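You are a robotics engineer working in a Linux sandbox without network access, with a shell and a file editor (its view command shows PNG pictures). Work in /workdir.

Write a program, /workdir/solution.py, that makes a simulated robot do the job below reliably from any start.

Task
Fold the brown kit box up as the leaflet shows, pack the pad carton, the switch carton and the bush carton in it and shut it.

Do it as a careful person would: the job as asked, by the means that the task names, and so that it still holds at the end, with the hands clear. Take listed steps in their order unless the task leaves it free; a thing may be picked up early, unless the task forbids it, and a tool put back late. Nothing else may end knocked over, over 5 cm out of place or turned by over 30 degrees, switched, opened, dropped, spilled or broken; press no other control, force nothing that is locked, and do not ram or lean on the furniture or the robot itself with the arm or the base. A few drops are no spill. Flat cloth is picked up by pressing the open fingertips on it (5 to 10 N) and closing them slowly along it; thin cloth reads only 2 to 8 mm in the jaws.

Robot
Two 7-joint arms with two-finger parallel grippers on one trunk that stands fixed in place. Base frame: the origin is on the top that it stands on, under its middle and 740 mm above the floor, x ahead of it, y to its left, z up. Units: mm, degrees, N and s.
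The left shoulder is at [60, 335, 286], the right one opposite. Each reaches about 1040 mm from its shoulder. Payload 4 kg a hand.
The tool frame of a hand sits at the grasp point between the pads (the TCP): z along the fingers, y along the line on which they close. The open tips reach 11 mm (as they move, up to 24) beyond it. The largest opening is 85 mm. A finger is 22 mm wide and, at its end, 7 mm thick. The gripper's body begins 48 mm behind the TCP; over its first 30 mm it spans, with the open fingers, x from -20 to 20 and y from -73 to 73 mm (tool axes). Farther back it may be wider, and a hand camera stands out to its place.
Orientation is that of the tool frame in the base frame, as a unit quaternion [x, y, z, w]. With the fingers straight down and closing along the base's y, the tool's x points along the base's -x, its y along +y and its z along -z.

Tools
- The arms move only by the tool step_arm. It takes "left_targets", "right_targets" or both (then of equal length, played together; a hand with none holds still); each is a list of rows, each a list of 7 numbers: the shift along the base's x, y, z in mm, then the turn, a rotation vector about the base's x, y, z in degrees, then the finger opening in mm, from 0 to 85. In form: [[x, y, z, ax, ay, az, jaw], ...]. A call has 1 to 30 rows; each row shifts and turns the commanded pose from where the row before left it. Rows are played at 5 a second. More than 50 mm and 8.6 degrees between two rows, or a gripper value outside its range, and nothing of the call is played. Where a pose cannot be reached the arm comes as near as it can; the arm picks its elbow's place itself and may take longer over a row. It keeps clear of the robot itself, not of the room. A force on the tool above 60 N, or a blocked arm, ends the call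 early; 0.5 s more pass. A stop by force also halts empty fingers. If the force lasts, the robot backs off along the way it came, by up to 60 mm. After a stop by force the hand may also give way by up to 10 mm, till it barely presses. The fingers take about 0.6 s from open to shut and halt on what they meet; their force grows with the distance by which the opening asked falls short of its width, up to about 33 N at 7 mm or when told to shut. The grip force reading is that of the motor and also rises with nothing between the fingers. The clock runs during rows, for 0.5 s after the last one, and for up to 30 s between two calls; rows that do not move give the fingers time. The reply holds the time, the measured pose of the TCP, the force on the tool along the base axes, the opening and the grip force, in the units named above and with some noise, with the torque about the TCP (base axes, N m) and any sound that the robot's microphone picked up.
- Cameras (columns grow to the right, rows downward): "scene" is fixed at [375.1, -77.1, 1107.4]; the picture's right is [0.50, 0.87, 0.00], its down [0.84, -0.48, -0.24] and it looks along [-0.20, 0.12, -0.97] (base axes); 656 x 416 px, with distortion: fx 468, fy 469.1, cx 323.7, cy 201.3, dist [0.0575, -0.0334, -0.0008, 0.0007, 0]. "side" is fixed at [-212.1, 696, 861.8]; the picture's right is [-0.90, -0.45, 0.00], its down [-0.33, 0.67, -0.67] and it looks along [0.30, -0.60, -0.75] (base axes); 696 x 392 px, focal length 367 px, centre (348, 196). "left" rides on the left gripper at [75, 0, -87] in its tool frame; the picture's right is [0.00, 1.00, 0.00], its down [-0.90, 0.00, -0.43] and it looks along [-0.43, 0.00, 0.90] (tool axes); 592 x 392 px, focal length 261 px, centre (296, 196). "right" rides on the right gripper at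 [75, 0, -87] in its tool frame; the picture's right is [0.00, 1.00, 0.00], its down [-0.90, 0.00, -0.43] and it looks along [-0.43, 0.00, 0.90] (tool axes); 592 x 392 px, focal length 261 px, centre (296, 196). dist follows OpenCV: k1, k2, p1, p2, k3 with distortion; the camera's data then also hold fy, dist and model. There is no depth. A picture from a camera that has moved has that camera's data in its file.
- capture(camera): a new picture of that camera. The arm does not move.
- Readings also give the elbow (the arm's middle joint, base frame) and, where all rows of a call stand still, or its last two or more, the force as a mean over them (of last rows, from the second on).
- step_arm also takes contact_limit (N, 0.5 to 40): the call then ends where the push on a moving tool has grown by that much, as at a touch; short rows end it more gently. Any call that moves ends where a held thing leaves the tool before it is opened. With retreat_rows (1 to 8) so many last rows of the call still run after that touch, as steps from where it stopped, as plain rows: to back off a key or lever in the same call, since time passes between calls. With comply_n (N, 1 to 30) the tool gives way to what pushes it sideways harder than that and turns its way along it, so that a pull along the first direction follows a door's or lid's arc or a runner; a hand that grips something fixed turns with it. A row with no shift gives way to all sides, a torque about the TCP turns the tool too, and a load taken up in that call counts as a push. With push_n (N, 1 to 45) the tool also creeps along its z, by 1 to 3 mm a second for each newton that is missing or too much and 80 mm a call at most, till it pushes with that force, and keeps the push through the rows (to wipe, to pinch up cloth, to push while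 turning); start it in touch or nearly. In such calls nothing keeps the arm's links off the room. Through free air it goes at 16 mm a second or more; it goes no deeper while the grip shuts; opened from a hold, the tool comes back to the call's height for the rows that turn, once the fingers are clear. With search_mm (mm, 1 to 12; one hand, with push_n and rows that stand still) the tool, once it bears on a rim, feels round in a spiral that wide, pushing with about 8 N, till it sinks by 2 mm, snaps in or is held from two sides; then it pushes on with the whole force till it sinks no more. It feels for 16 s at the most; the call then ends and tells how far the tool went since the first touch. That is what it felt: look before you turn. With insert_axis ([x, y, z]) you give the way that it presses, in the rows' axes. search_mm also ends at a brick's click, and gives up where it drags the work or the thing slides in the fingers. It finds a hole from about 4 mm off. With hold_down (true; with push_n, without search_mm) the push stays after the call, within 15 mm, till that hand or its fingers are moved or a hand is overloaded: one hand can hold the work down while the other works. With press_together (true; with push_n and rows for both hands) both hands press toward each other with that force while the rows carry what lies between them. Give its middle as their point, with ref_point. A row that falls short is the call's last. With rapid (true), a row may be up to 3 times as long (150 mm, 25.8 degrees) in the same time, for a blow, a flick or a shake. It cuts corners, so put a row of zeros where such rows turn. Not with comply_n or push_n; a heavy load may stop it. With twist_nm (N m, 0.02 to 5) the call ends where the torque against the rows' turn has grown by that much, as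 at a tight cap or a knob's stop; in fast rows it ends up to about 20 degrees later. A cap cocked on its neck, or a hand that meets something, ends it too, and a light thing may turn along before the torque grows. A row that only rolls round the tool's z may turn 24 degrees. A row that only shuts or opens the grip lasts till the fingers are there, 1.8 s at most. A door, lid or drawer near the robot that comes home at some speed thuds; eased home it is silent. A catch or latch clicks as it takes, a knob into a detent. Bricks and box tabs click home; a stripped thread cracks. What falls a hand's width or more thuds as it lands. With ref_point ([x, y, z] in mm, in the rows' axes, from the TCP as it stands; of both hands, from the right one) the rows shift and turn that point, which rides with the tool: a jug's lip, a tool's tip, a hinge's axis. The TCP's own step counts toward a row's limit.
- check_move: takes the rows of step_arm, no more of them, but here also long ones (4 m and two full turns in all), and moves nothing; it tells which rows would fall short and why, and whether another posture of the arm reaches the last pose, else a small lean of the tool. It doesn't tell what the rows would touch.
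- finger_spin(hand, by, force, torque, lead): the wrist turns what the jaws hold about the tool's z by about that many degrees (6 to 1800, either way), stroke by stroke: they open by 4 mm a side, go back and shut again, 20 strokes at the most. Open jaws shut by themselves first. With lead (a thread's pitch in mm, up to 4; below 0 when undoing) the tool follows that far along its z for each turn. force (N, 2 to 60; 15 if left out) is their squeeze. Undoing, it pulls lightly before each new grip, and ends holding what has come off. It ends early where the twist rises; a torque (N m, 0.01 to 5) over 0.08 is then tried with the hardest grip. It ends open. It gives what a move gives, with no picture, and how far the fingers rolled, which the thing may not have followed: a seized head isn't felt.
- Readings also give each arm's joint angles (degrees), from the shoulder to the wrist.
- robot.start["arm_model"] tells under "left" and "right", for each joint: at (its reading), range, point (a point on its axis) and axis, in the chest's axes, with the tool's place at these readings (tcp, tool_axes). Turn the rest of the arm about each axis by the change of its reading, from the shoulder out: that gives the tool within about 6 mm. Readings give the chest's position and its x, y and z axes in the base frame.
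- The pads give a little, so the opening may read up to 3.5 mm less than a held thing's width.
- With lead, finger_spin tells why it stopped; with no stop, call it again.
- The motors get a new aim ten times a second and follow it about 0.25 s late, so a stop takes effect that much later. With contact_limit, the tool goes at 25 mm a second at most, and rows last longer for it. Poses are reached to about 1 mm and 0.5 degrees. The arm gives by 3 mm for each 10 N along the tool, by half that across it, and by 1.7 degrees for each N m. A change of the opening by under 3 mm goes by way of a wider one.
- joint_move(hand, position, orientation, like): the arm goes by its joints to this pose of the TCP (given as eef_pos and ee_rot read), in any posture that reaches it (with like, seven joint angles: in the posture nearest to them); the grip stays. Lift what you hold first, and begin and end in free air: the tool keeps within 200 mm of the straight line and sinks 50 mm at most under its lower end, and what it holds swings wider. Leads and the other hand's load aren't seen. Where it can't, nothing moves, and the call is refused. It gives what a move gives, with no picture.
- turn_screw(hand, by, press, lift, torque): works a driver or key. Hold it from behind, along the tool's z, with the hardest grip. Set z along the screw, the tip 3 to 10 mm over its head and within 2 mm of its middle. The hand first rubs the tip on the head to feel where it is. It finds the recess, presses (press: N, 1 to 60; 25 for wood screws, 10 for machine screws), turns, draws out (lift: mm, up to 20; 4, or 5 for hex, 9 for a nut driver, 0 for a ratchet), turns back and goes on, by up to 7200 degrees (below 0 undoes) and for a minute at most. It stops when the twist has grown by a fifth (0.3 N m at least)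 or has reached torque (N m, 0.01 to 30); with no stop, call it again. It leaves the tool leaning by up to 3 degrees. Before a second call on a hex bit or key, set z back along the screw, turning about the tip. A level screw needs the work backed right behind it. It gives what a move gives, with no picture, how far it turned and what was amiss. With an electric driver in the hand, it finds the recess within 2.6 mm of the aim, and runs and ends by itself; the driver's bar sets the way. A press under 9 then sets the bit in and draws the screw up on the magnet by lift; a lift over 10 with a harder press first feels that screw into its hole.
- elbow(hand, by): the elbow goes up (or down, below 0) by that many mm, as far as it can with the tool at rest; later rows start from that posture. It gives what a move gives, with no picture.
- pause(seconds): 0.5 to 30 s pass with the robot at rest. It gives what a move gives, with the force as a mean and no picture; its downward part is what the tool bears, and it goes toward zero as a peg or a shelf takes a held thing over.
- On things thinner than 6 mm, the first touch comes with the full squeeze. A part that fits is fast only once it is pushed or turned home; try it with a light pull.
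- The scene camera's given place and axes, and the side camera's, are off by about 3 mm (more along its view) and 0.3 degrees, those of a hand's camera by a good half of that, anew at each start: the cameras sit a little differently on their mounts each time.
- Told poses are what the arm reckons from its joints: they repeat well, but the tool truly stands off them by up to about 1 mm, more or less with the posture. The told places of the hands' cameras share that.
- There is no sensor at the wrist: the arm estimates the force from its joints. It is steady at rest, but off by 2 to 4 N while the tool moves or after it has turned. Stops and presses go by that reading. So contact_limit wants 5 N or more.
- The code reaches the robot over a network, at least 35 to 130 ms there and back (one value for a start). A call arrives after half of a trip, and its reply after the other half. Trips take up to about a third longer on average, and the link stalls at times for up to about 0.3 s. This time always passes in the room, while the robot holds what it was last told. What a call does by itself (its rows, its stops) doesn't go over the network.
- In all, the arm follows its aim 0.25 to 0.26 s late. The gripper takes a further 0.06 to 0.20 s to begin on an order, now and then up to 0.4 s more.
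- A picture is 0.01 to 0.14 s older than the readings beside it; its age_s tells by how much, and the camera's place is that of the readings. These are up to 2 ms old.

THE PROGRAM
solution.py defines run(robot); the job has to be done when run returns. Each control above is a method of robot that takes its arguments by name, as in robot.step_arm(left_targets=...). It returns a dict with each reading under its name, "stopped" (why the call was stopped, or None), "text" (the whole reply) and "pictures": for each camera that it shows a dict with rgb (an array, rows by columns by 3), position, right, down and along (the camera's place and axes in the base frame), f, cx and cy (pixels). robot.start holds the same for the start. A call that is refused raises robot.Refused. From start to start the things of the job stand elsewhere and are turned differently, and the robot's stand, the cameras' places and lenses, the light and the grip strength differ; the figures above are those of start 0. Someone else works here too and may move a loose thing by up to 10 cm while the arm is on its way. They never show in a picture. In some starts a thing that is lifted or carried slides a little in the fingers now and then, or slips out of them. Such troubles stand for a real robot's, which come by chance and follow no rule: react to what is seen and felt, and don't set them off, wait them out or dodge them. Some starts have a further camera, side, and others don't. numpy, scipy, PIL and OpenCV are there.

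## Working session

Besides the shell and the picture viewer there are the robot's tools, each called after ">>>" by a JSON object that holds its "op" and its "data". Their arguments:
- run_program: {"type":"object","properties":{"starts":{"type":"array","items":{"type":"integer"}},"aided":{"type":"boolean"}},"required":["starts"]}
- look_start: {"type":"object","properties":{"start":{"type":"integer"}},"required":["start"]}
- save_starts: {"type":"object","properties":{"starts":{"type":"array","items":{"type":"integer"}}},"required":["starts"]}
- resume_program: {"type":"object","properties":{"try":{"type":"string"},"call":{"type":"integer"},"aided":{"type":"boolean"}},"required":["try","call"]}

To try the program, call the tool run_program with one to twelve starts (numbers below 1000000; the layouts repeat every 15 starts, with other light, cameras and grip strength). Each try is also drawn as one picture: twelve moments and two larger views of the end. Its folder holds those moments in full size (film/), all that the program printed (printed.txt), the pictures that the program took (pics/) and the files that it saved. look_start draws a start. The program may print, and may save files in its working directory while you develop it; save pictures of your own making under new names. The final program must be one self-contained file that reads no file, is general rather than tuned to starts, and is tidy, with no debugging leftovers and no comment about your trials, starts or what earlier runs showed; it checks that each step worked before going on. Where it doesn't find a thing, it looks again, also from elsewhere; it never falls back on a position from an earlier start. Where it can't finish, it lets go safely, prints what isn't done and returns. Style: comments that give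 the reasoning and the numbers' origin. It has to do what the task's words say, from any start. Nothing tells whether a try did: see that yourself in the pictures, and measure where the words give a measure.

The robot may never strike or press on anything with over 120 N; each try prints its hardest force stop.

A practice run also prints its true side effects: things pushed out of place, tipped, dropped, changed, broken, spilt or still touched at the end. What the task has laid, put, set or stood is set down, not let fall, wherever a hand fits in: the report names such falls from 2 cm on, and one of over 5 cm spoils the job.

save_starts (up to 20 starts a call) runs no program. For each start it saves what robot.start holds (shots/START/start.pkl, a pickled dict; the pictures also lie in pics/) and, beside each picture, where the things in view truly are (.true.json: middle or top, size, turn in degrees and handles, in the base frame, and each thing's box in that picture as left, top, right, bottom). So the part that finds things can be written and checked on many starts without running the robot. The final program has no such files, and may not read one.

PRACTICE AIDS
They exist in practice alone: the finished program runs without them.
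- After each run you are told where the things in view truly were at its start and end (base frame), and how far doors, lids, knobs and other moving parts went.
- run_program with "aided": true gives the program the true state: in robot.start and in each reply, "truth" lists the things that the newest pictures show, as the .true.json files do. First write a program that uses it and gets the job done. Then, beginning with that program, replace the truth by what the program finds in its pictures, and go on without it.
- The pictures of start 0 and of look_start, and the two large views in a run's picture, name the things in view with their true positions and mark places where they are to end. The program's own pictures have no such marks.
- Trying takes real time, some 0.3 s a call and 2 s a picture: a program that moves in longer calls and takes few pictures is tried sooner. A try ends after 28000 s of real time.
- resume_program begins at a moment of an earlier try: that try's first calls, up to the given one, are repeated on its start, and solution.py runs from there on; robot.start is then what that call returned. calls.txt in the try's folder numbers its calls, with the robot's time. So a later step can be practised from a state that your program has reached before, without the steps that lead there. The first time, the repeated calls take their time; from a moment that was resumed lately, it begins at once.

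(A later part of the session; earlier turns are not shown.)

```bash
cd /workdir && cat src/p3_box.py src/p4_jobs.py
```

```text
# ---------------------------------------------------------------- the box

# The flat blank as measured in the hand cameras' pictures. Box frame: the origin is under the
# middle of the floor, x points to the right side and y to the lid. The card is 3 mm thick and
# bends about its middle. pivot is a point of a panel's crease, out leads away from the crease.
CARD = 3.0
Panel = namedtuple("Panel", "parent pivot out length outline")


def _panels():
    def across(half):
        return half + [(-x, y) for x, y in half[::-1]]

    table = {
        "floor": (None, (0, 0), (0, 1), across([(96.5, -86.5), (96.5, 86.9)])),
        "front wall": ("floor", (0, -86.5), (0, -1), across([(97.5, -139.6), (97.5, -86.5)])),
        "wall top": ("front wall", (0, -139.6), (0, -1), across([(93.5, -146.4), (93.5, -139.6)])),
        "inner wall": ("wall top", (0, -146.4), (0, -1), across([(91.5, -197.5), (93.5, -146.4)])),
        "back wall": ("floor", (0, 86.9), (0, 1), across([(97, 86.9), (97, 139.8)])),
        "lid": ("back wall", (0, 139.8), (0, 1), across([(92.2, 139.8), (92.2, 302.7)])),
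        "flap": ("lid", (0, 302.7), (0, 1), across([(86, 302.7), (76, 346.7)]))}
    ear = [(100, 83.2), (148.3, 83.2), (148.3, 125), (138, 142.5), (100, 142.5)]
    wing = [(92.2, 146), (100, 147), (110, 154), (120, 165), (136, 194), (136, 277), (92.2, 295)]
    side = [(96.5, -84.5), (149.7, -84.5), (149.7, 84.5), (96.5, 84.5)]
    for which, s in (("left", -1), ("right", 1)):
        table[which + " side"] = ("floor", (96.5 * s, 0), (s, 0), np.multiply(side, [s, 1])[::s])
        table[which + " wing"] = ("lid", (92.2 * s, 235), (s, 0), np.multiply(wing, [s, 1])[::s])
        for end, e in (("front", -1), ("back", 1)):
            table["%s %s ear" % (which, end)] = (which + " side", (96.5 * s, 83.2 * e), (0, e),
                                                 np.multiply(ear, [s, e])[::s * e])
    panels = {}
    for name, (parent, pivot, out, outline) in table.items():
        pivot, out = np.r_[pivot, CARD / 2], np.r_[out, 0.0]
        outline = np.c_[outline, np.full(len(outline), CARD / 2)]
        panels[name] = Panel(parent, pivot, out, ((outline - pivot) @ out).max(), outline)
    return panels


PANELS = _panels()


def frames(angles):
    """For each panel, the turn and the shift that take it from the flat blank to its place
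    when the creases are at these angles (flat where none is given)."""
    found = {"floor": (np.eye(3), np.zeros(3))}
    for name, panel in PANELS.items():
        if panel.parent:
            turn, shift = found[panel.parent]
            own = turn @ about(np.cross(panel.out, Z), angles.get(name, 0.0))
            found[name] = own, shift + (turn - own) @ panel.pivot
    return found


def _dots(outline, step=10.0):
    rim = [a + (b - a) * t for a, b in zip(outline, np.roll(outline, -1, 0))
           for t in np.linspace(0, 1, int(norm(b - a) / step) + 1, endpoint=False)]
    low, high = outline.min(0), outline.max(0)
    inner = [(x, y, CARD / 2) for x in np.arange(low[0], high[0], 2.2 * step)
             for y in np.arange(low[1], high[1], 2.2 * step)
             if cv2.pointPolygonTest(outline[:, :2].astype(np.float32), (x, y), True) > 8]
    return np.array(rim + inner)


DOTS = {name: _dots(panel.outline) for name, panel in PANELS.items()}


def card_dots(*states, above=-1.0, without=()):
    """Dots all over the card (box frame) in each of these states, above a height."""
    dots = np.vstack([DOTS[name] @ turn.T + shift
                      for angles in states for name, (turn, shift) in frames(angles).items()
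                      if name not in without])
    return np.unique(dots[dots[:, 2] > above].round(), axis=0)


class Crease:
    """A panel's crease as it lies in the box frame. Its points are given by how far they are
    out (along the unfolded panel), up (where the panel points at 90 degrees) and along it."""

    def __init__(self, name, angles):
        panel = PANELS[name]
        turn, shift = frames(angles)[panel.parent]
        self.origin, self.out, self.up = turn @ panel.pivot + shift, turn @ panel.out, turn @ Z
        self.axis = np.cross(self.out, self.up)

    def point(self, out, up, along=0.0):
        return self.origin + out * self.out + up * self.up + along * self.axis

    def ray(self, degrees):
        return cos(degrees) * self.out + sin(degrees) * self.up


# ---------------------------------------------------------------- the folds

def link(length, angle):
    return length * np.array([cos(angle), sin(angle)])


class Pusher:
    """Shut fingers that push a panel with their flank, the stiff way of the fingers. They lean
    along the crease as wanted, and 4 degrees inward so that the leading edge is the lowest."""

    def __init__(self, crease, along, lean, flip, stand=94):
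        self.crease, self.along, self.lean, self.flip = crease, along, lean, flip
        self.axes = facing(-cos(lean) * crease.ray(stand) - sin(lean) * crease.axis,
                           flip * crease.ray(stand - 90))
        self.low = -np.sign(round(self.axes[:, 1] @ crease.up, 3))

    def at(self, out, up, flank=1, along=None):
        """The tips' leading (1) or trailing (-1) edge at a point."""
        point = self.crease.point(out, up, self.along if along is None else along)
        return tip_at(point, self.axes, 0, 7 * self.low, -11 * self.flip * flank)

    def against(self, hinge, angle, length, inset=16.0, gap=0.0, along=None):
        """Against the outside of a panel that points at an angle from a hinge (out, up): the
        flank on its edge while it overhangs, then the tips on its face, inset from the edge."""
        if angle < 90:
            spot = length * cos(angle) + gap, max(-hinge[1], length * sin(angle) - inset)
        else:
            spot = (length - inset) * cos(angle), (length - inset) * sin(angle)
        face = np.add(hinge, spot) + CARD / 2 * np.array([sin(angle), max(0, -cos(angle))])
        return self.at(*face, 1 if angle < 184 else -1, along)

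    def astride(self, out, up, twist):
        """Open fingers at the front wall: the lower one's flank holds the inner wall in, and a
        twist brings the upper one over the wall's top."""
        point = self.crease.point(out, up - 92 * abs(sin(self.lean)), 18 * np.sign(self.lean))
        axes = rz(twist * np.sign(self.lean)).T @ self.axes
        return tip_at(point, axes, 85, 49.5 * self.low, 11 * self.flip)


class Sweeper:
    """Shut fingers that swing an ear round. They push far from its crease and close to the
    side's, which would otherwise be the one to yield."""

    def __init__(self, crease, axes):
        self.crease, self.axes = crease, axes
        self.hull = np.array([[x, y * way, z] for x in (-11, 11) for way in (-1, 1)
                              for y, z in ((7, 0), (13, -8), (13, -30))]) @ axes.T

    def at(self, angle, gap=0.0):
        """Towards 90 degrees the fingers rise and draw in. Their friction then lifts the ear's
        tip over the floor's slot, in which it would catch."""
        c = self.crease
        radius = np.interp(angle, (0, 20, 100, 150), (50, 54, 34, 42))
        height = np.interp(angle, (45, 105, 150), (19, 27, 22))
        height += 15 * norm(self.axes[:2, 2])  # the fingers' links stay above the walls
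        return self.against(c.point(0, 0, height * np.sign(c.axis[2])) + radius * c.ray(angle),
                            c.ray(angle + 90), gap)

    def against(self, touch, ahead, gap):
        return tip_at(touch - ((self.hull @ ahead).max() + CARD / 2 + gap) * ahead, self.axes, 0)

    def nudge(self):
        """Round the corner and against the side, which the ear's fold has pushed outward."""
        c = self.crease
        return [self.against(c.point(out, 0, 36 * np.sign(c.axis[2])), c.up, gap)
                for out, gap in ((40, 18), (-25, 18), (-25, -4), (-25, 12))]


class LidHand:
    """The hand behind the lid, whose fingers close along the box. Spots are (out, up) from the
    back wall's crease; the hand stands at 90 degrees when upright, less when leaning back."""

    def __init__(self, lean, flip):
        self.crease, self.lean, self.flip = Crease("back wall", {}), lean, flip

    def at(self, spot, stand, jaw, ahead):
        """The line of the tips' plane that lies so far ahead of its middle, at a spot."""
        z = -cos(self.lean) * self.crease.ray(stand) - sin(self.lean) * self.crease.axis
        axes = facing(z, self.flip * np.cross(self.crease.ray(stand + 90), z))
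        lowest = -11 * np.sign(round(axes[2, 0], 3))
        return tip_at(self.crease.point(*spot), axes, jaw, self.flip * ahead, lowest)

    def round_flap(self, angle, stand, jaw, up=0):
        return self.at(link(216.5, angle) + link(12, stand) + (jaw / 7, up), stand, jaw, 0)

    def behind(self, angle, gap=0):
        return self.at(link(216, angle) - link(22, 80) + (gap + 3, 0), 60, 0, 7)

    def on_lid(self, lid, distance, jaw=0):
        spot = link(52.9, 90) + link(distance, 90 + lid) + link(CARD / 2, lid)
        return self.at(spot, 60, jaw, jaw / 2 + 7 * (lid < 60))

    def swing(self, start):
        return [self.behind(a) for a in np.linspace(start, 92, 5)] + [
            self.on_lid(lid, distance) for lid, distance in ((15, 135), (30, 120))]


def pressing(spot, azimuth, tilt, flip):
    """Shut fingers that press on a spot with an edge of their tips, leaning to an azimuth."""
    away = rz(azimuth) @ X
    return tip_at(spot, facing(-cos(tilt) * Z - sin(tilt) * away, -flip * away), 0, 0, -11 * flip)


def _holds(xs, ys, z=CARD, azimuths=range(0, 360, 30), tilts=((25, 1), (25, -1), (42, 1))):
    return [[shifted(pose, 75 * Z), pose] for pose in (
        pressing((x, y, z), azimuth, tilt, flip) for x in xs for y in ys
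        for azimuth in azimuths for tilt, flip in tilts)]


LID_HANDS = [LidHand(lean, flip) for lean in (0, 12, -12, 24, -24) for flip in (1, -1)]
# The front hand leans so far back that the flap's edge swings past it.
TUCKERS = [Pusher(Crease("front wall", {}), 0, lean, flip, stand - abs(lean) / 6)
           for lean in (0, 15, -15, 30, -30) for stand, flip in ((61, 1), (53, -1), (48, 1), (45, -1))]
HOLDS = {"floor": _holds((-40, 0, 40), (-30, 50)), "lid": _holds((-25, 0, 25), (180, 220)),
         "middle": _holds((0, -15, 15), (55,)),  # in line with a pull, which so can't turn the box
         "front": [[way.at(20, 110), way.at(2, 36), way.at(50, 36), way.at(-14, 75)] for way in TUCKERS]}
HOLD_STACKS = {panel: stacked(paths) for panel, paths in HOLDS.items()}


class Job:
    """A piece of work on some panels for one hand, while the other holds the box: the ways to do
    it, and each one's main poses (box frame) beside the states that the card then is in."""

    def __init__(self, hold, ways, outline, states, panels):
        self.hold, self.ways, self.paths = hold, ways, [outline(way) for way in ways]
        self.stack, self.card = stacked(self.paths), card_dots(*states)
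        self.raised = self.card[self.card[:, 2] > 8]
        rest = [card_dots(state, without=panels) for state in states]
        self.merit = np.array([min(map(hand_gap, path, rest)) for path in self.paths]) / 5
        self.hold_merit = np.array([1 if hold == "front" else (hand_gap(path[1], self.raised) - 8) / 12
                                    for path in HOLDS.get(hold, ())])


def pushers(crease, alongs, leans=(0, 15, -15, 30, -30)):
    return [Pusher(crease, along, lean, flip) for lean in leans for along in alongs for flip in (1, -1)]


def bent(angles, name, angle):
    """The state with one crease at an angle. A side's ears meet the flat card at 135 degrees,
    and are bent back from there on."""
    ears = {name.replace("side", end + " ear"): -2.8 * (angle - 135) for end in ("front", "back")}
    return {**angles, **(ears if "side" in name and angle > 135 else {}), name: angle}


def fold_job(angles, name, top):
    length = PANELS[name].length
    alongs = (0, 18, -18) if "wing" in name else (0, 30, -30)
    return Job(PANELS[name].parent, pushers(Crease(name, angles), alongs), lambda way: [
        way.at(length + 10, 85), way.at(length + 10, 0),
        *(way.against((0, 0), angle, length) for angle in (45, 90, 125, top))],
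        [bent(angles, name, angle) for angle in (0, 20, 45, 90, 125, top)], [name])


def ear_job(angles, name, top):
    ways = [Sweeper(Crease(name, angles), about(rz(azimuth) @ X, tilt) @ facing(-Z, rz(roll) @ X))
            for tilt, azimuth in [(0, 0)] + [(11, a) for a in range(0, 360, 45)]
            for roll in (0, 90, 180, 270)]
    ways = [way for way in ways if way.axes[:, 2] @ way.crease.ray(100) > -0.06]  # the tips lead
    now, front = angles[name], "front" in name
    return Job("floor", ways, lambda way: [
        shifted(way.at(now, 14), 65 * Z), way.at(now, 14), *map(way.at, (20, 60, 110, top)),
        *way.nudge()[1:3] * front],
        [bent(angles, name, angle) for angle in (now, now, 20, 60, 110, top, 85, 85)], [name])


# Front wall, wall top and inner wall (degrees) and the tips' inset, on the way over. The inner
# crease is folded first and goes soft. Then the wall top stays steep and carries the tabs clear
# over the floor; folded first itself, it would jam them on the floor short of their slots.
FRONT = ("front wall", "wall top", "inner wall")
ROLL = ((0, 4, 11, 16), (0, 12, 22, 15), (0, 20, 34, 13), (0, 20, 60, 13), (0, 20, 88, 16),
        (10, 22, 80, 14), (30, 25, 78, 12), (55, 25, 78, 9), (80, 25, 78, 4), (90, 30, 80, 21),
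        (90, 45, 85, 16))


def roll_path(way):
    end = 18 * np.sign(way.lean)
    return [way.against(link(53.1, a) + link(6.8, a + b), a + b + c, 51.1, inset, along=end)
            for a, b, c, inset in ROLL]


def roll_job(angles, name, top):
    ways = pushers(Crease(name, angles), (53, -53, 0), (27, -27, 22, -22, 31, -31))
    states = [(0, 0, 0), ROLL[0], *ROLL[2::2], (top, top, top)]
    return Job("middle", ways, lambda way: [
        way.at(124, 85), way.at(124, 0), *roll_path(way)[2::2], way.astride(-7, 56, 12)],
        [{**angles, **dict(zip(FRONT, state))} for state in states],
        FRONT + ("left front ear", "right front ear"))


LID = ("back wall", "lid", "flap", "left wing", "right wing")


def raise_job(angles, name, top):
    return Job("floor", LID_HANDS, lambda way: [
        way.round_flap(0, 95, 50, 70), way.round_flap(0, 95, 50), way.round_flap(72, 113, 0),
        way.behind(22, 30), way.behind(55), way.behind(top + 9)],
        [bent(angles, name, angle) for angle in (0, 0, 72, 22, 48, top + 5)], LID)


def carry_job(angles):
    """Pinches on the sides that stand upright, with the fingers still open."""
    grips = [tip_at(crease.point(0, 26 + abs(lean) / 4, along),
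                    facing(-cos(lean) * Z - sin(lean) * crease.axis, flip * crease.axis), CARD)._replace(jaw=30)
             for lean in (0, 12, -12, 24, -24) for along in (0, 35, -35) for flip in (1, -1)
             for side in HANDS if angles.get(side + " side", 0) > 75
             for crease in [Crease(side + " side", angles)]]
    return grips and Job(None, grips, lambda grip: [shifted(grip, 65 * Z), grip], [angles] * 2, [])


def pack_job(angles, name, top):
    """Only that some hand reaches straight down into the box."""
    return Job(None, range(0, 360, 90), lambda roll: [
        tip_at((SLOTS[name], 3, z), facing(-Z, rz(roll) @ X), 70) for z in (90, 7)], [angles] * 2, [])


def lid_slope(angles):
    """The direction of the lid's far edge from the foot of the back wall."""
    return angles["back wall"] + 0.75 * angles.get("lid", 0)


def shut_job(angles, name, top):
    return Job("front", LID_HANDS, lambda way: [
        shifted(way.behind(lid_slope(angles), 30), 80 * Z), way.behind(lid_slope(angles), 30),
        way.behind(65), way.behind(92), way.on_lid(45, 100), way.on_lid(top, 76, 85)],
        [angles, angles, {**angles, "back wall": 65}]
        + [{**angles, "back wall": 90, name: angle} for angle in (5, 45, top)], LID)


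# The leaflet's steps; those of a stage can be taken in either order. top is how far the crease
# is bent, result what is left of that: held for some seconds, a crease keeps 58 % of its bend.
# - The sides end upright, or their ears would stand too high for the inner wall to pass.
# - The front ears end a little short of square, so that the front wall closes them.
# - The wings end leaning inward and so find their way between the sides by themselves.
# - The flap ends far short of square: it springs against the front wall and keeps the lid shut.
# Wings and flap are creased while the bench still backs the lid. The back wall only stays up
# once the wings hook behind the back ears; till then the lid's weight draws it back.
Step = namedtuple("Step", "name job top result")
SET_TIME = 4.5  # seconds; a longer hold adds nothing
SLOTS = {"pad": -2, "switch": 55, "bush": -57}  # a row across the box, with equal gaps of 11 mm
STAGES = [
    [Step(s + " side", fold_job, 155, {s + " side": 89, s + " front ear": -30, s + " back ear": -30})
     for s in HANDS],
    [Step(s + " front ear", ear_job, 152, {s + " front ear": 84}) for s in HANDS],
    [Step("front wall", roll_job, 90, dict.fromkeys(FRONT + ("left front ear", "right front ear"), 90))],
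    [Step(s + " back ear", ear_job, 155, {s + " back ear": 89}) for s in HANDS],
    [Step(s + " wing", fold_job, 165, {s + " wing": 96}) for s in HANDS],
    [Step("flap", fold_job, 108, {"flap": 62})],
    [Step("back wall", raise_job, 90, {"back wall": 39})],
    *([Step(name, pack_job, 0, {})] for name in SLOTS),
    [Step("lid", shut_job, 90, {"back wall": 89, "lid": 91, "flap": 88})]]
```

```bash
cd /workdir && cat src/p5_sight.py src/p5b_eyes.py
```

```text
# ---------------------------------------------------------------- seeing

def robot_balls(reply):
    """Closely set balls over the whole robot, to blank it out of the pictures."""
    rods = [(a, b, r, r) for a, b, r in STAND]
    links = [(0, 4), (4, 8), (8, 13), (13, 10), (10, 9), (14, 14), (15, 15), (16, 17),
             (18, 20), (20, 22), (22, 9), (20, 9), (19, 21), (21, 23), (23, 9), (21, 9)]
    for hand in HANDS:
        balls = arm_balls(hand, reply[hand + "_joint angles"], np.clip(reply[hand + "_width"], 0, 85))
        rods += [(balls[i], balls[j], RADII[i] + 2, RADII[j] + 2) for i, j in links]
        rods += [(tip, tip + 7 * unit(balls[9] - balls[10]), 14, 14) for tip in balls[TIPS]]
    return np.vstack([np.linspace([*a, ra], [*b, rb], int(2 * norm(np.subtract(b, a)) / ra) + 2)
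                      for a, b, ra, rb in rods])


class View:
    """A picture as logarithms of lightness, warmth (red over blue) and greenness, whose steps
    across an edge depend neither on the light nor on the camera's colour cast. What the robot
    hides is blank (NaN)."""

    def __init__(self, camera, picture, robot):
        self.camera, self.position = camera, np.array(picture["position"], float)
        self.axes = np.array([picture[key] for key in ("right", "down", "along")], float)
        self.given = self.position, self.axes
        self.focal = picture["f"], picture.get("fy") or picture["f"]
        self.centre = picture["cx"], picture["cy"]
        self.dist = picture.get("dist")
        rgb = cv2.GaussianBlur(np.asarray(picture["rgb"], np.float32), (0, 0), 0.6)
        r, g, b = np.log(rgb + 8).transpose(2, 0, 1)
        self.colours = np.dstack([(r + 2 * g + b) / 4, r - b, 2 * g - r - b])
        height, width = r.shape
        rows, columns = np.mgrid[1:height:4, 1:width:4]
        rays = unit(np.dstack([(columns - self.centre[0]) / self.focal[0],
                               (rows - self.centre[1]) / self.focal[1], np.ones(rows.shape)]) @ self.axes)
        middles = robot[:, :3] - self.position
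        grazing = norm(middles) ** 2 - robot[:, 3] ** 2
        hidden = (rays @ middles[grazing > 0].T > np.sqrt(grazing[grazing > 0])).any(-1)
        self.colours[cv2.resize(hidden.astype(np.float32), (width, height)) > 0.3] = np.nan

    def correct(self, error):
        """Allow for the camera's shift (mm) and turn (degrees) on its mount, in its own axes."""
        position, axes = self.given
        self.position, self.axes = position + error[:3] @ axes, about(error[3:], -1) @ axes
        return self

    def pixels(self, points):
        x, y, z = np.moveaxis(((points - self.position) @ self.axes.T).astype(np.float32), -1, 0)
        depth = np.maximum(z, 1e-3)
        x, y = x / depth, y / depth
        if self.dist is not None:
            k1, k2, p1, p2, k3 = map(float, self.dist)
            x, y = np.clip(x, -3, 3), np.clip(y, -3, 3)
            r2 = np.minimum(x * x + y * y, 1.8)  # the series holds inside the picture only
            k = 1 + r2 * (k1 + r2 * (k2 + r2 * k3)) + 2 * p1 * y + 2 * p2 * x
            x, y = x * k + p2 * r2, y * k + p1 * r2
        return np.stack([self.focal[0] * x + self.centre[0], self.focal[1] * y + self.centre[1]], -1)

    def read(self, points):
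        """The colours at an array (rows, columns) of points."""
        return cv2.remap(self.colours, self.pixels(points).astype(np.float32), None, cv2.INTER_LINEAR,
                         borderValue=(np.nan,) * 3)


# Things are found by their edges. A Sighting holds points of a thing's edges (in its own frame)
# that a view should show, the directions that lead across them out of the thing, and a test that
# scores the colours inside against those outside from 0 to 1.
Sighting = namedtuple("Sighting", "view points across test")
LIGHT, WARM, GREEN = (np.s_[..., k] for k in range(3))


# The colours as read from pictures (warmth, greenness): bench 0.05, 0.05; card 0.5, 0.1; the
# room's floor 0.35, 0.1; pad carton -0.1, 0.8; bush carton 1.2, 0.9; the cartons' stripe -0.7.
def warmer(inner, outer):
    return ramp(inner[WARM] - outer[WARM], 0.03, 0.33) * ramp(inner[GREEN], 0.45, 0.3)


def greyer(inner, outer):
    redder = (outer[WARM] - outer[GREEN]) - (inner[WARM] - inner[GREEN])
    return ramp(redder + (inner - outer)[LIGHT] / 6, 0.03, 0.2) * ramp(np.abs(inner[WARM] - 0.05), 0.3, 0.15)


def unlike(inner, outer):
    return ramp(norm(inner - outer), 0.04, 0.3)


def card_edge(inner, outer):
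    return np.maximum(warmer(inner, outer), unlike(inner, outer) * ramp(inner[WARM], 0.15, 0.35))


def blue(colour):
    return ramp(colour[WARM], -0.15, -0.4)


def bluer(inner, outer):
    return blue(inner) * ramp(outer[WARM] - inner[WARM], 0.05, 0.45)


def marks(sighting, places, width):
    """Each edge point's score (NaN if unseen) with the thing at each of some places. The colours
    are read so many mm to either side, or 1.3 pixels if that is more."""
    view, points, across, test = sighting
    places = np.atleast_2d(places)
    turn, shift = np.swapaxes(rz(places[:, 2]), 1, 2), (places * [1, 1, 0])[:, None]
    points, across = points @ turn + shift, across @ turn
    across *= np.maximum(width, 1.3 * norm(points - view.position) / view.focal[0])[..., None]
    return test(view.read(points - across), view.read(points + across))


def total(sightings, places, width):
    return sum(np.concatenate([np.nansum(marks(sighting, part, width) - 0.15, 1)
                               for part in np.array_split(places, len(places) // 4000 + 1)])
               for sighting in sightings if len(sighting.points))


def settle(sightings, place, first, last, lever):
    """Climb to the best place nearby, in steps that halve from first to last (mm)."""
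    around = np.array(list(itertools.product((0, -1, 1), repeat=3))) * [1, 1, np.degrees(1 / lever)]
    place, step = np.array(place, float), first
    while step >= last:
        for _ in range(6):
            k = np.argmax(total(sightings, place + step * around, 1.5 * step))
            place += step * around[k]
            if k == 0:
                break
        step /= 2
    return Place(place[0], place[1], wrap(place[2]))


def search(sightings, places, step, last, lever):
    """The best of the few best in a grid of places, once each has been settled."""
    score, found = total(sightings, places, 0.7 * step), []
    for _ in range(5):
        best = places[np.argmax(score)]
        found.append(settle(sightings, best, step / 2, last, lever))
        score[(norm((places - best)[:, :2]) < 2.5 * step) & (np.abs(wrap(places - best)[:, 2]) < 20)] = -1e9
    return found[np.argmax(total(sightings, np.array(found), 1.5 * last))]


def quality(sightings, place, width):
    """How many of the edge points are in sight, and their mean score."""
    score = np.concatenate([[]] + [marks(s, place, width)[0] for s in sightings if len(s.points)])
    score = score[~np.isnan(score)]
    return len(score), score.mean() if len(score) else 0.0


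def rim(corners, step):
    """Points round a level, anticlockwise outline, with the outward direction at each."""
    corners = np.asarray(corners, float)
    found = [(a + (b - a) * (k + 0.5) / n, np.cross(unit(b - a), Z))
             for a, b in zip(corners, np.roll(corners, -1, 0))
             for n in [int(norm(b - a) / step + 0.5)] for k in range(n)]
    return tuple(np.array(column) for column in zip(*found))


def within_reach(step, yaws):
    places = grid(np.arange(-900, 901, step), np.arange(-900, 901, step), yaws)
    return places[norm(places[:, :2]) < 900]


def find_bench(views, leaflet):
    """The bench's top, with y to its back. The camera post stands on it, and so does the
    leaflet, which faces the front."""
    places = within_reach(40, leaflet.yaw + np.arange(-42, 43, 3))
    for spot in (np.zeros(3), leaflet.to_base(100 * Y)):
        local = np.einsum("nji,nj->ni", rz(places[:, 2]), spot - places * [1, 1, 0])
        places = places[(2 * np.abs(local[:, :2]) < BENCH).all(1)]
    sightings = [Sighting(view, *rim(oblong(*BENCH), 40), greyer) for view in views]
    place = search(sightings, places, 40, 4, 500)
    return place, quality(sightings, place, 15)


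def find_leaflet(views):
    """The leaflet, by its brown drawings. Its board is 420 by 300 mm and leans back by 28
    degrees; its frame lies under the middle of its lower edge, with y to the back."""
    drawings = [(x, y, 42, 29) for x in (-152, -50, 50, 150) for y in (141, 227)]
    drawings += [(-150, 50, 42, 32), (-24, 50, 52, 36), (129, 47, 42, 38)]
    board = rx(62).T
    ring = np.array([rz(a) @ X for a in range(0, 360, 60)])
    points = np.vstack([[x, y, 0] + ring * [a, b, 0] for x, y, a, b in drawings]) @ board
    sightings = [Sighting(view, points, np.tile(ring @ board, (len(drawings), 1)), warmer) for view in views]
    place = search(sightings, within_reach(30, np.arange(0, 360, 9)), 30, 7, 150)
    return place, quality(sightings, place, 15)


def _free(name, points):
    """Which points of a panel's rim lie on a cut edge rather than on a crease."""
    creased = [name] * (name != "floor") + [other for other, panel in PANELS.items() if panel.parent == name]
    return np.all([np.abs((points - PANELS[other].pivot) @ PANELS[other].out) > 2 for other in creased], 0)


RIMS = {name: (points, out, _free(name, points)) for name, panel in PANELS.items()
        for points, out in [rim(panel.outline, 5)]}


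def card_depth(eye, rays, posed):
    """How far each ray goes till it meets the card."""
    depth = np.full(len(rays), np.inf)
    for name, (turn, shift) in posed.items():
        start, way, outline = (eye - shift) @ turn, rays @ turn, PANELS[name].outline
        t = (CARD / 2 - start[2]) / (way[:, 2] + 1e-12)
        out = unit(np.cross(np.roll(outline, -1, 0) - outline, Z))
        inside = ((start + t[:, None] * way) @ out.T < (outline * out).sum(1) + 1).all(1)
        depth = np.where(inside & (t > 0), np.minimum(depth, t), depth)
    return depth


def box_sightings(view, place, angles, names=PANELS):
    """What a view should show of some panels: their outline against the bench, and their cut
    edges in front of other card."""
    eye, posed = place.from_base(view.position), frames(angles)
    points, out, face, free = (np.concatenate(column) for column in zip(*(
        (points @ turn.T + shift, out @ turn.T, 0 * out + turn[:, 2], free)
        for (points, out, free), (turn, shift) in ((RIMS[name], posed[name]) for name in names))))
    rays = unit(points - eye)
    across = unit(np.cross(np.cross(face, out), rays))
    across *= np.sign((across * out).sum(1))[:, None]
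    seen = card_depth(eye, rays, posed) > norm(points - eye) - 6
    points = points + CARD / 2 * np.sign((across * face).sum(1))[:, None] * face
    bare = np.isinf(card_depth(eye, unit(points + 4 * across - eye), posed))
    x, y, _ = (points - rays * (points[:, 2:] - CARD) / np.minimum(rays[:, 2:], -1e-3)).T
    free = free & ~bare & ~((np.abs(np.abs(x) - 53) < 22) & (np.abs(y + 80) < 6))  # a slot would mislead
    return (Sighting(view, points[seen & bare], across[seen & bare], warmer),
            Sighting(view, points[seen & free], across[seen & free], card_edge))


def thinned(sightings, every):
    return [s._replace(points=s.points[::every], across=s.across[::every]) for s in sightings]


def find_blank(views, room):
    sightings = thinned([box_sightings(view, room.bench, {})[0] for view in views], 5)
    place = search(sightings, room.places(30, np.arange(0, 360, 6)), 30, 1.5, 200)
    return place, quality(sightings, place, 6)


def family(name):
    return [name] + [kin for child, panel in PANELS.items() if panel.parent == name for kin in family(child)]


def firm_panels(angles, doubtful=()):
    """The panels that tell where the box is: those that are flat or stand square."""
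    loose = [name for name in PANELS if angles.get(name) and ("ear" in name or abs(angles[name] - 90) > 8)]
    return [name for name in PANELS if not any(name in family(other) for other in [*loose, *doubtful])]


def track(sightings, place, step, lever):
    """Where a thing now is that lay at a place: close by, unless it fits well, and far better,
    within the 100 mm by which someone may have moved it."""
    near = settle(sightings, place, step / 3, step / 25, lever)
    shifts, turns = np.arange(-130, 131, step), np.degrees(step / lever) * np.arange(-6, 7)
    far = search(thinned(sightings, lever // 50 + 1), place + grid(shifts, shifts, turns), step, step / 17, lever)
    scores = total(sightings, np.array([near, far]), step / 5) + np.zeros(2)
    better = scores[1] > 1.2 * max(scores[0], 0) + lever / 8
    return far if better and is_seen(sightings, far) else near


def is_seen(sightings, place):
    count, mean = quality(sightings, place, 3)
    return count >= 16 and mean > 0.3 + 1.4 / np.sqrt(count)


def crease_scores(views, room, place, angles, states):
    """How well the pictures agree with each of some states of a few creases: the panels' edges
    speak for a state, bare bench where card should be against it. Near cameras count most."""
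    def covered(inner, outer):
        return 0.15 - ramp(inner[WARM], 0.3, 0.15)

    names = sorted({kin for name in states[0] for kin in family(name)
                    if kin in states[0] or not ("ear" in kin and angles.get(kin))})
    scores = np.zeros(len(states))
    for k, state in enumerate(states):
        posed = frames({**angles, **state})
        faces = np.vstack([(0.7 * DOTS[name][::2] + 0.3 * DOTS[name].mean(0)) @ posed[name][0].T + posed[name][1]
                           for name in names])
        for view in views:
            outline, cuts = box_sightings(view, place, {**angles, **state}, names)
            rays = place.to_base(outline.points) - view.position
            # Beyond the bench lies the room's floor, which has nearly the card's colour.
            off = room.inside(view.position + rays * view.position[2] / np.maximum(-rays[:, 2:], 1)) < 0
            sightings = [cuts, Sighting(view, faces, 0 * faces, covered)] + [
                Sighting(view, outline.points[part], outline.across[part], test)
                for part, test in ((~off, warmer), (off, card_edge))]
            weight = min(1, 300 / norm(view.position - place.to_base(faces.mean(0))))
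            scores[k] += weight * total(sightings, np.array([place]), 1.2)[0]
    return scores


def edge_equations(sighting, place, pixels):
    """Measure how far the card's outline lies from where it is expected, within so many pixels.
    Returns those offsets, their uncertainty (a pixel and 1 mm, as neighbours share their errors)
    and how they change with the box's place and with the camera's error."""
    view = sighting.view
    points, across = place.to_base(sighting.points), sighting.across @ rz(place.yaw).T
    pixel = np.abs((points - view.position) @ view.axes[2]) / view.focal[0]
    steps = np.arange(-pixels - 1.5, pixels + 1.6, 0.5)[:, None] * pixel
    colours = view.read(points + steps[..., None] * across)
    drop = np.nan_to_num((colours[:-6] - colours[6:])[WARM] * warmer(colours[:-6], colours[6:]))
    weight = np.maximum(drop - 0.6 * drop.max(0), 0) + 1e-9
    offset = (weight * steps[3:-3]).sum(0) / weight.sum(0)
    clear = (drop.max(0) > 0.12) & ~np.isnan(colours).any((0, 2))
    turns = [np.radians(np.cross(points - pivot, across)) for pivot in (place.to_base(0 * Z), view.position)]
    slopes = np.hstack([across[:, :2], turns[0][:, 2:], -across @ view.axes.T, -turns[1] @ view.axes.T])
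    return offset[clear], 1 + pixel[clear], slopes[clear]


class Mounts:
    """How the cameras truly sit. Their errors are learnt, as in a Kalman filter, from the way
    in which they disagree about the box; that brings 3 to 10 mm down to about 1."""

    def __init__(self, cameras):
        self.part = {camera: np.arange(3, 9) + 6 * k for k, camera in enumerate(cameras)}
        moving = np.array([camera in HANDS for camera in cameras])
        given = np.repeat([3.0, 0.3], 3)  # from the robot's description; 60 % of it on a hand
        self.spread = np.diag(np.r_[0, 0, 0, np.kron(np.where(moving, 0.6, 1.2), given)] ** 2)
        # The box may have been nudged since the last look, and an arm's error varies with its posture.
        self.drift = np.diag(np.r_[6, 6, 2, np.kron(np.where(moving, 0.08, 0.01), given)] ** 2)
        self.state = np.zeros(len(self.drift))

    def correct(self, view):
        return view.correct(self.state[self.part[view.camera]])

    def fit(self, sightings, place):
        """The box's exact place, given a rough one."""
        self.state[:3] = place
        before, trust = self.state.copy(), np.linalg.inv(self.spread + self.drift)
        for pixels in (8, 6, 4, 3, 3):
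            normal, pull = trust.copy(), trust @ (before - self.state)
            for sighting in sightings:
                view = self.correct(sighting.view)
                if sighting.test is warmer and len(sighting.points):
                    offset, sigma, slopes = edge_equations(sighting, Place(*self.state[:3]), pixels)
                    weighted = slopes.T / (sigma ** 2 + (5 * offset / pixels) ** 2)  # strays count less
                    part = np.r_[:3, self.part[view.camera]]
                    normal[np.ix_(part, part)] += weighted @ slopes
                    pull[part] += weighted @ offset
            self.state += np.linalg.solve(normal, pull)
        self.spread = np.linalg.inv(normal)
        return Place(*self.state[:3])


# The cartons' sizes, and how well a colour matches each. All have a blue stripe at one end.
Looks = namedtuple("Looks", "size colour")
CARTONS = {
    "pad": Looks((78, 56, 19), lambda c: ramp(c[GREEN] - np.maximum(c[WARM], 0), 0.15, 0.45)),
    "switch": Looks((70, 36, 26), lambda c: ramp(np.abs(c[WARM] - 0.05) + np.abs(c[GREEN]), 0.45, 0.3)),
    "bush": Looks((58, 32, 20), lambda c: ramp(np.minimum(c[WARM] - 0.3, c[GREEN]), 0.25, 0.5))}


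def carton_sightings(views, name, size):
    def test(inner, outer):
        step = 0.7 * unlike(inner, outer) + 0.3 * ramp(norm(inner - outer), 0.3, 0.9)
        if name == "switch":  # as grey as the bench, but lighter
            step = ramp((inner - outer)[LIGHT] + np.abs(inner - outer)[WARM], 0.04, 0.3)
        return np.maximum(CARTONS[name].colour(inner) * step, bluer(inner, outer))

    length, width, height = size
    stripe = rim(oblong(0.12 * length, width, height, -0.44 * length), width / 3)
    return [Sighting(view, *edges, check) for view in views
            for edges, check in ((rim(oblong(*size), 11), test), (stripe, bluer))]


def find_carton(views, name, places):
    sightings = carton_sightings(views, name, CARTONS[name].size)
    place = search(sightings, places, 10, 1, 35)
    return place, quality(sightings, place, 3)


class Eyes(Arms):
    """Keeps track of the box, its creases and the cartons, and moves the arms among them."""

    def __init__(self, robot):
        super().__init__(robot)
        self.box, self.angles, self.cartons, self.packed = None, {}, {}, {}
        self.stages = [list(stage) for stage in STAGES]
        self.fixed = [camera for camera in robot.start["pictures"] if camera not in HANDS]
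        self.pictures, self.pictured = {}, None

    def views(self, *cameras):
        """What some cameras show; a picture serves till the robot next moves."""
        if self.pictured is not self.reply:
            self.pictures, self.pictured = {}, self.reply
        for camera in cameras:
            if camera not in self.pictures:
                picture = self.robot.capture(camera=camera)["pictures"][camera]
                self.pictures[camera] = View(camera, picture, robot_balls(self.reply))
        return [self.pictures[camera] for camera in cameras]

    def look_round(self):
        """Pictures with the hands raised and rolled, which is safe before the room is known."""
        views = [View(*shot, robot_balls(self.robot.start)) for shot in self.robot.start["pictures"].items()]
        ways = {hand: np.sign(self.joints(hand)[6]) * MIRROR[hand][1] for hand in HANDS}
        for rise in (130, 0):
            for hand in HANDS:
                p, axes, jaw = self.told[hand]
                self.play(hand, [Pose(p + rise * Z, axes, jaw), Pose(p + rise * Z, rz(90 * ways[hand]) @ axes, jaw)],
                          mm=40, degrees=8)
            views += self.views(*HANDS)
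        return views + self.views(*self.fixed)

    def packed_cartons(self):
        return {name: carton._replace(place=Place(*self.box.to_base([*carton.place[:2], 0])[:2],
                                                  self.box.yaw + carton.place.yaw))
                for name, carton in self.packed.items()}

    def things(self):
        dots = card_dots(self.angles, above=15)
        cameras = np.array([self.robot.start["pictures"][camera]["position"] for camera in self.fixed])
        return [(cameras, 150.0)] + [(self.box.to_base(dots), 4.0)] * bool(len(dots))

    def holds(self, hand, width):
        return max(1, width - 5) < self.measured(hand).jaw < width + 5

    def withdraw(self, hand):
        if self.holding and self.holding[0] == hand:
            self.holding = None
            self.resync(hand)
        now = self.told[hand]
        if now.p[2] > 105:
            return
        # Straight up till the tips are over the walls, and then aside if there is need.
        clear = shifted(now, max(0, 86 - now.p[2]) * Z)
        paths = [[now, clear, shifted(now, (112 - now.p[2]) * Z + aside)]
                 for aside in [0 * X, *(30 * rz(np.arange(0, 360, 45)) @ X)]]
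        ends = np.array([follow(hand, [self.joints(hand)], filled(path))[0][-1, 0] for path in paths])
        merit = self.room.merit(hand, ends[None], now.jaw, [self.balls(OTHER[hand])])
        self.play(hand, paths[np.argmax(np.minimum(merit, 0.3))][1:], mm=25)

    def let_go(self, hand, jaw):
        self.play(hand, [self.told[hand]._replace(jaw=min(jaw, 85))], jaw=85, rest=3)
        self.withdraw(hand)

    def hands_off(self):
        for hand in sorted(HANDS, key=lambda hand: bool(self.holding) and self.holding[0] == hand):
            if self.measured(hand).jaw > self.told[hand].jaw + 2:
                self.let_go(hand, self.measured(hand).jaw + 15)
            self.withdraw(hand)

    def make_way(self, hand, avoid):
        """Take an arm out of the way of some postures of the other, by as little as will do."""
        self.withdraw(hand)
        now, jaw = self.joints(hand), self.told[hand].jaw
        aloft = np.array([[a, b, 0, c, 0, np.copysign(d, now[5]), now[6]] for a in range(-150, 151, 15)
                          for b in (-30, -10, 10) for c in (50, 80) for d in (40, 90)])
        q = np.vstack([now, aloft, (now + aloft) / 2])
        others = [(arm_balls(OTHER[hand], posture, 85.0), RADII) for posture in avoid]
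        gap = self.room.clearance(hand, q, jaw, [self.balls(OTHER[hand])] + others + self.things(), 40)
        k = np.argmax(np.minimum(gap, 40) - 0.02 * np.abs(q - now).max(1))
        if k:
            self.travel(hand, Pose(*forward(hand, q[k])[2:], jaw), q[k], self.things())

    def alone(self, paths):
        """Bring an arm to the start of one of some paths (base frame), with the other arm out
        of its way. Returns the hand and the path's number."""
        best = best_arm(self.room, paths, {hand: self.joints(hand) for hand in HANDS})
        if best is None:
            raise Unreachable("no arm reaches")
        hand, k, trace = best
        self.withdraw(hand)
        self.make_way(OTHER[hand], trace[::3])
        self.travel(hand, paths[k][0], trace[0], self.things())
        return hand, k
```

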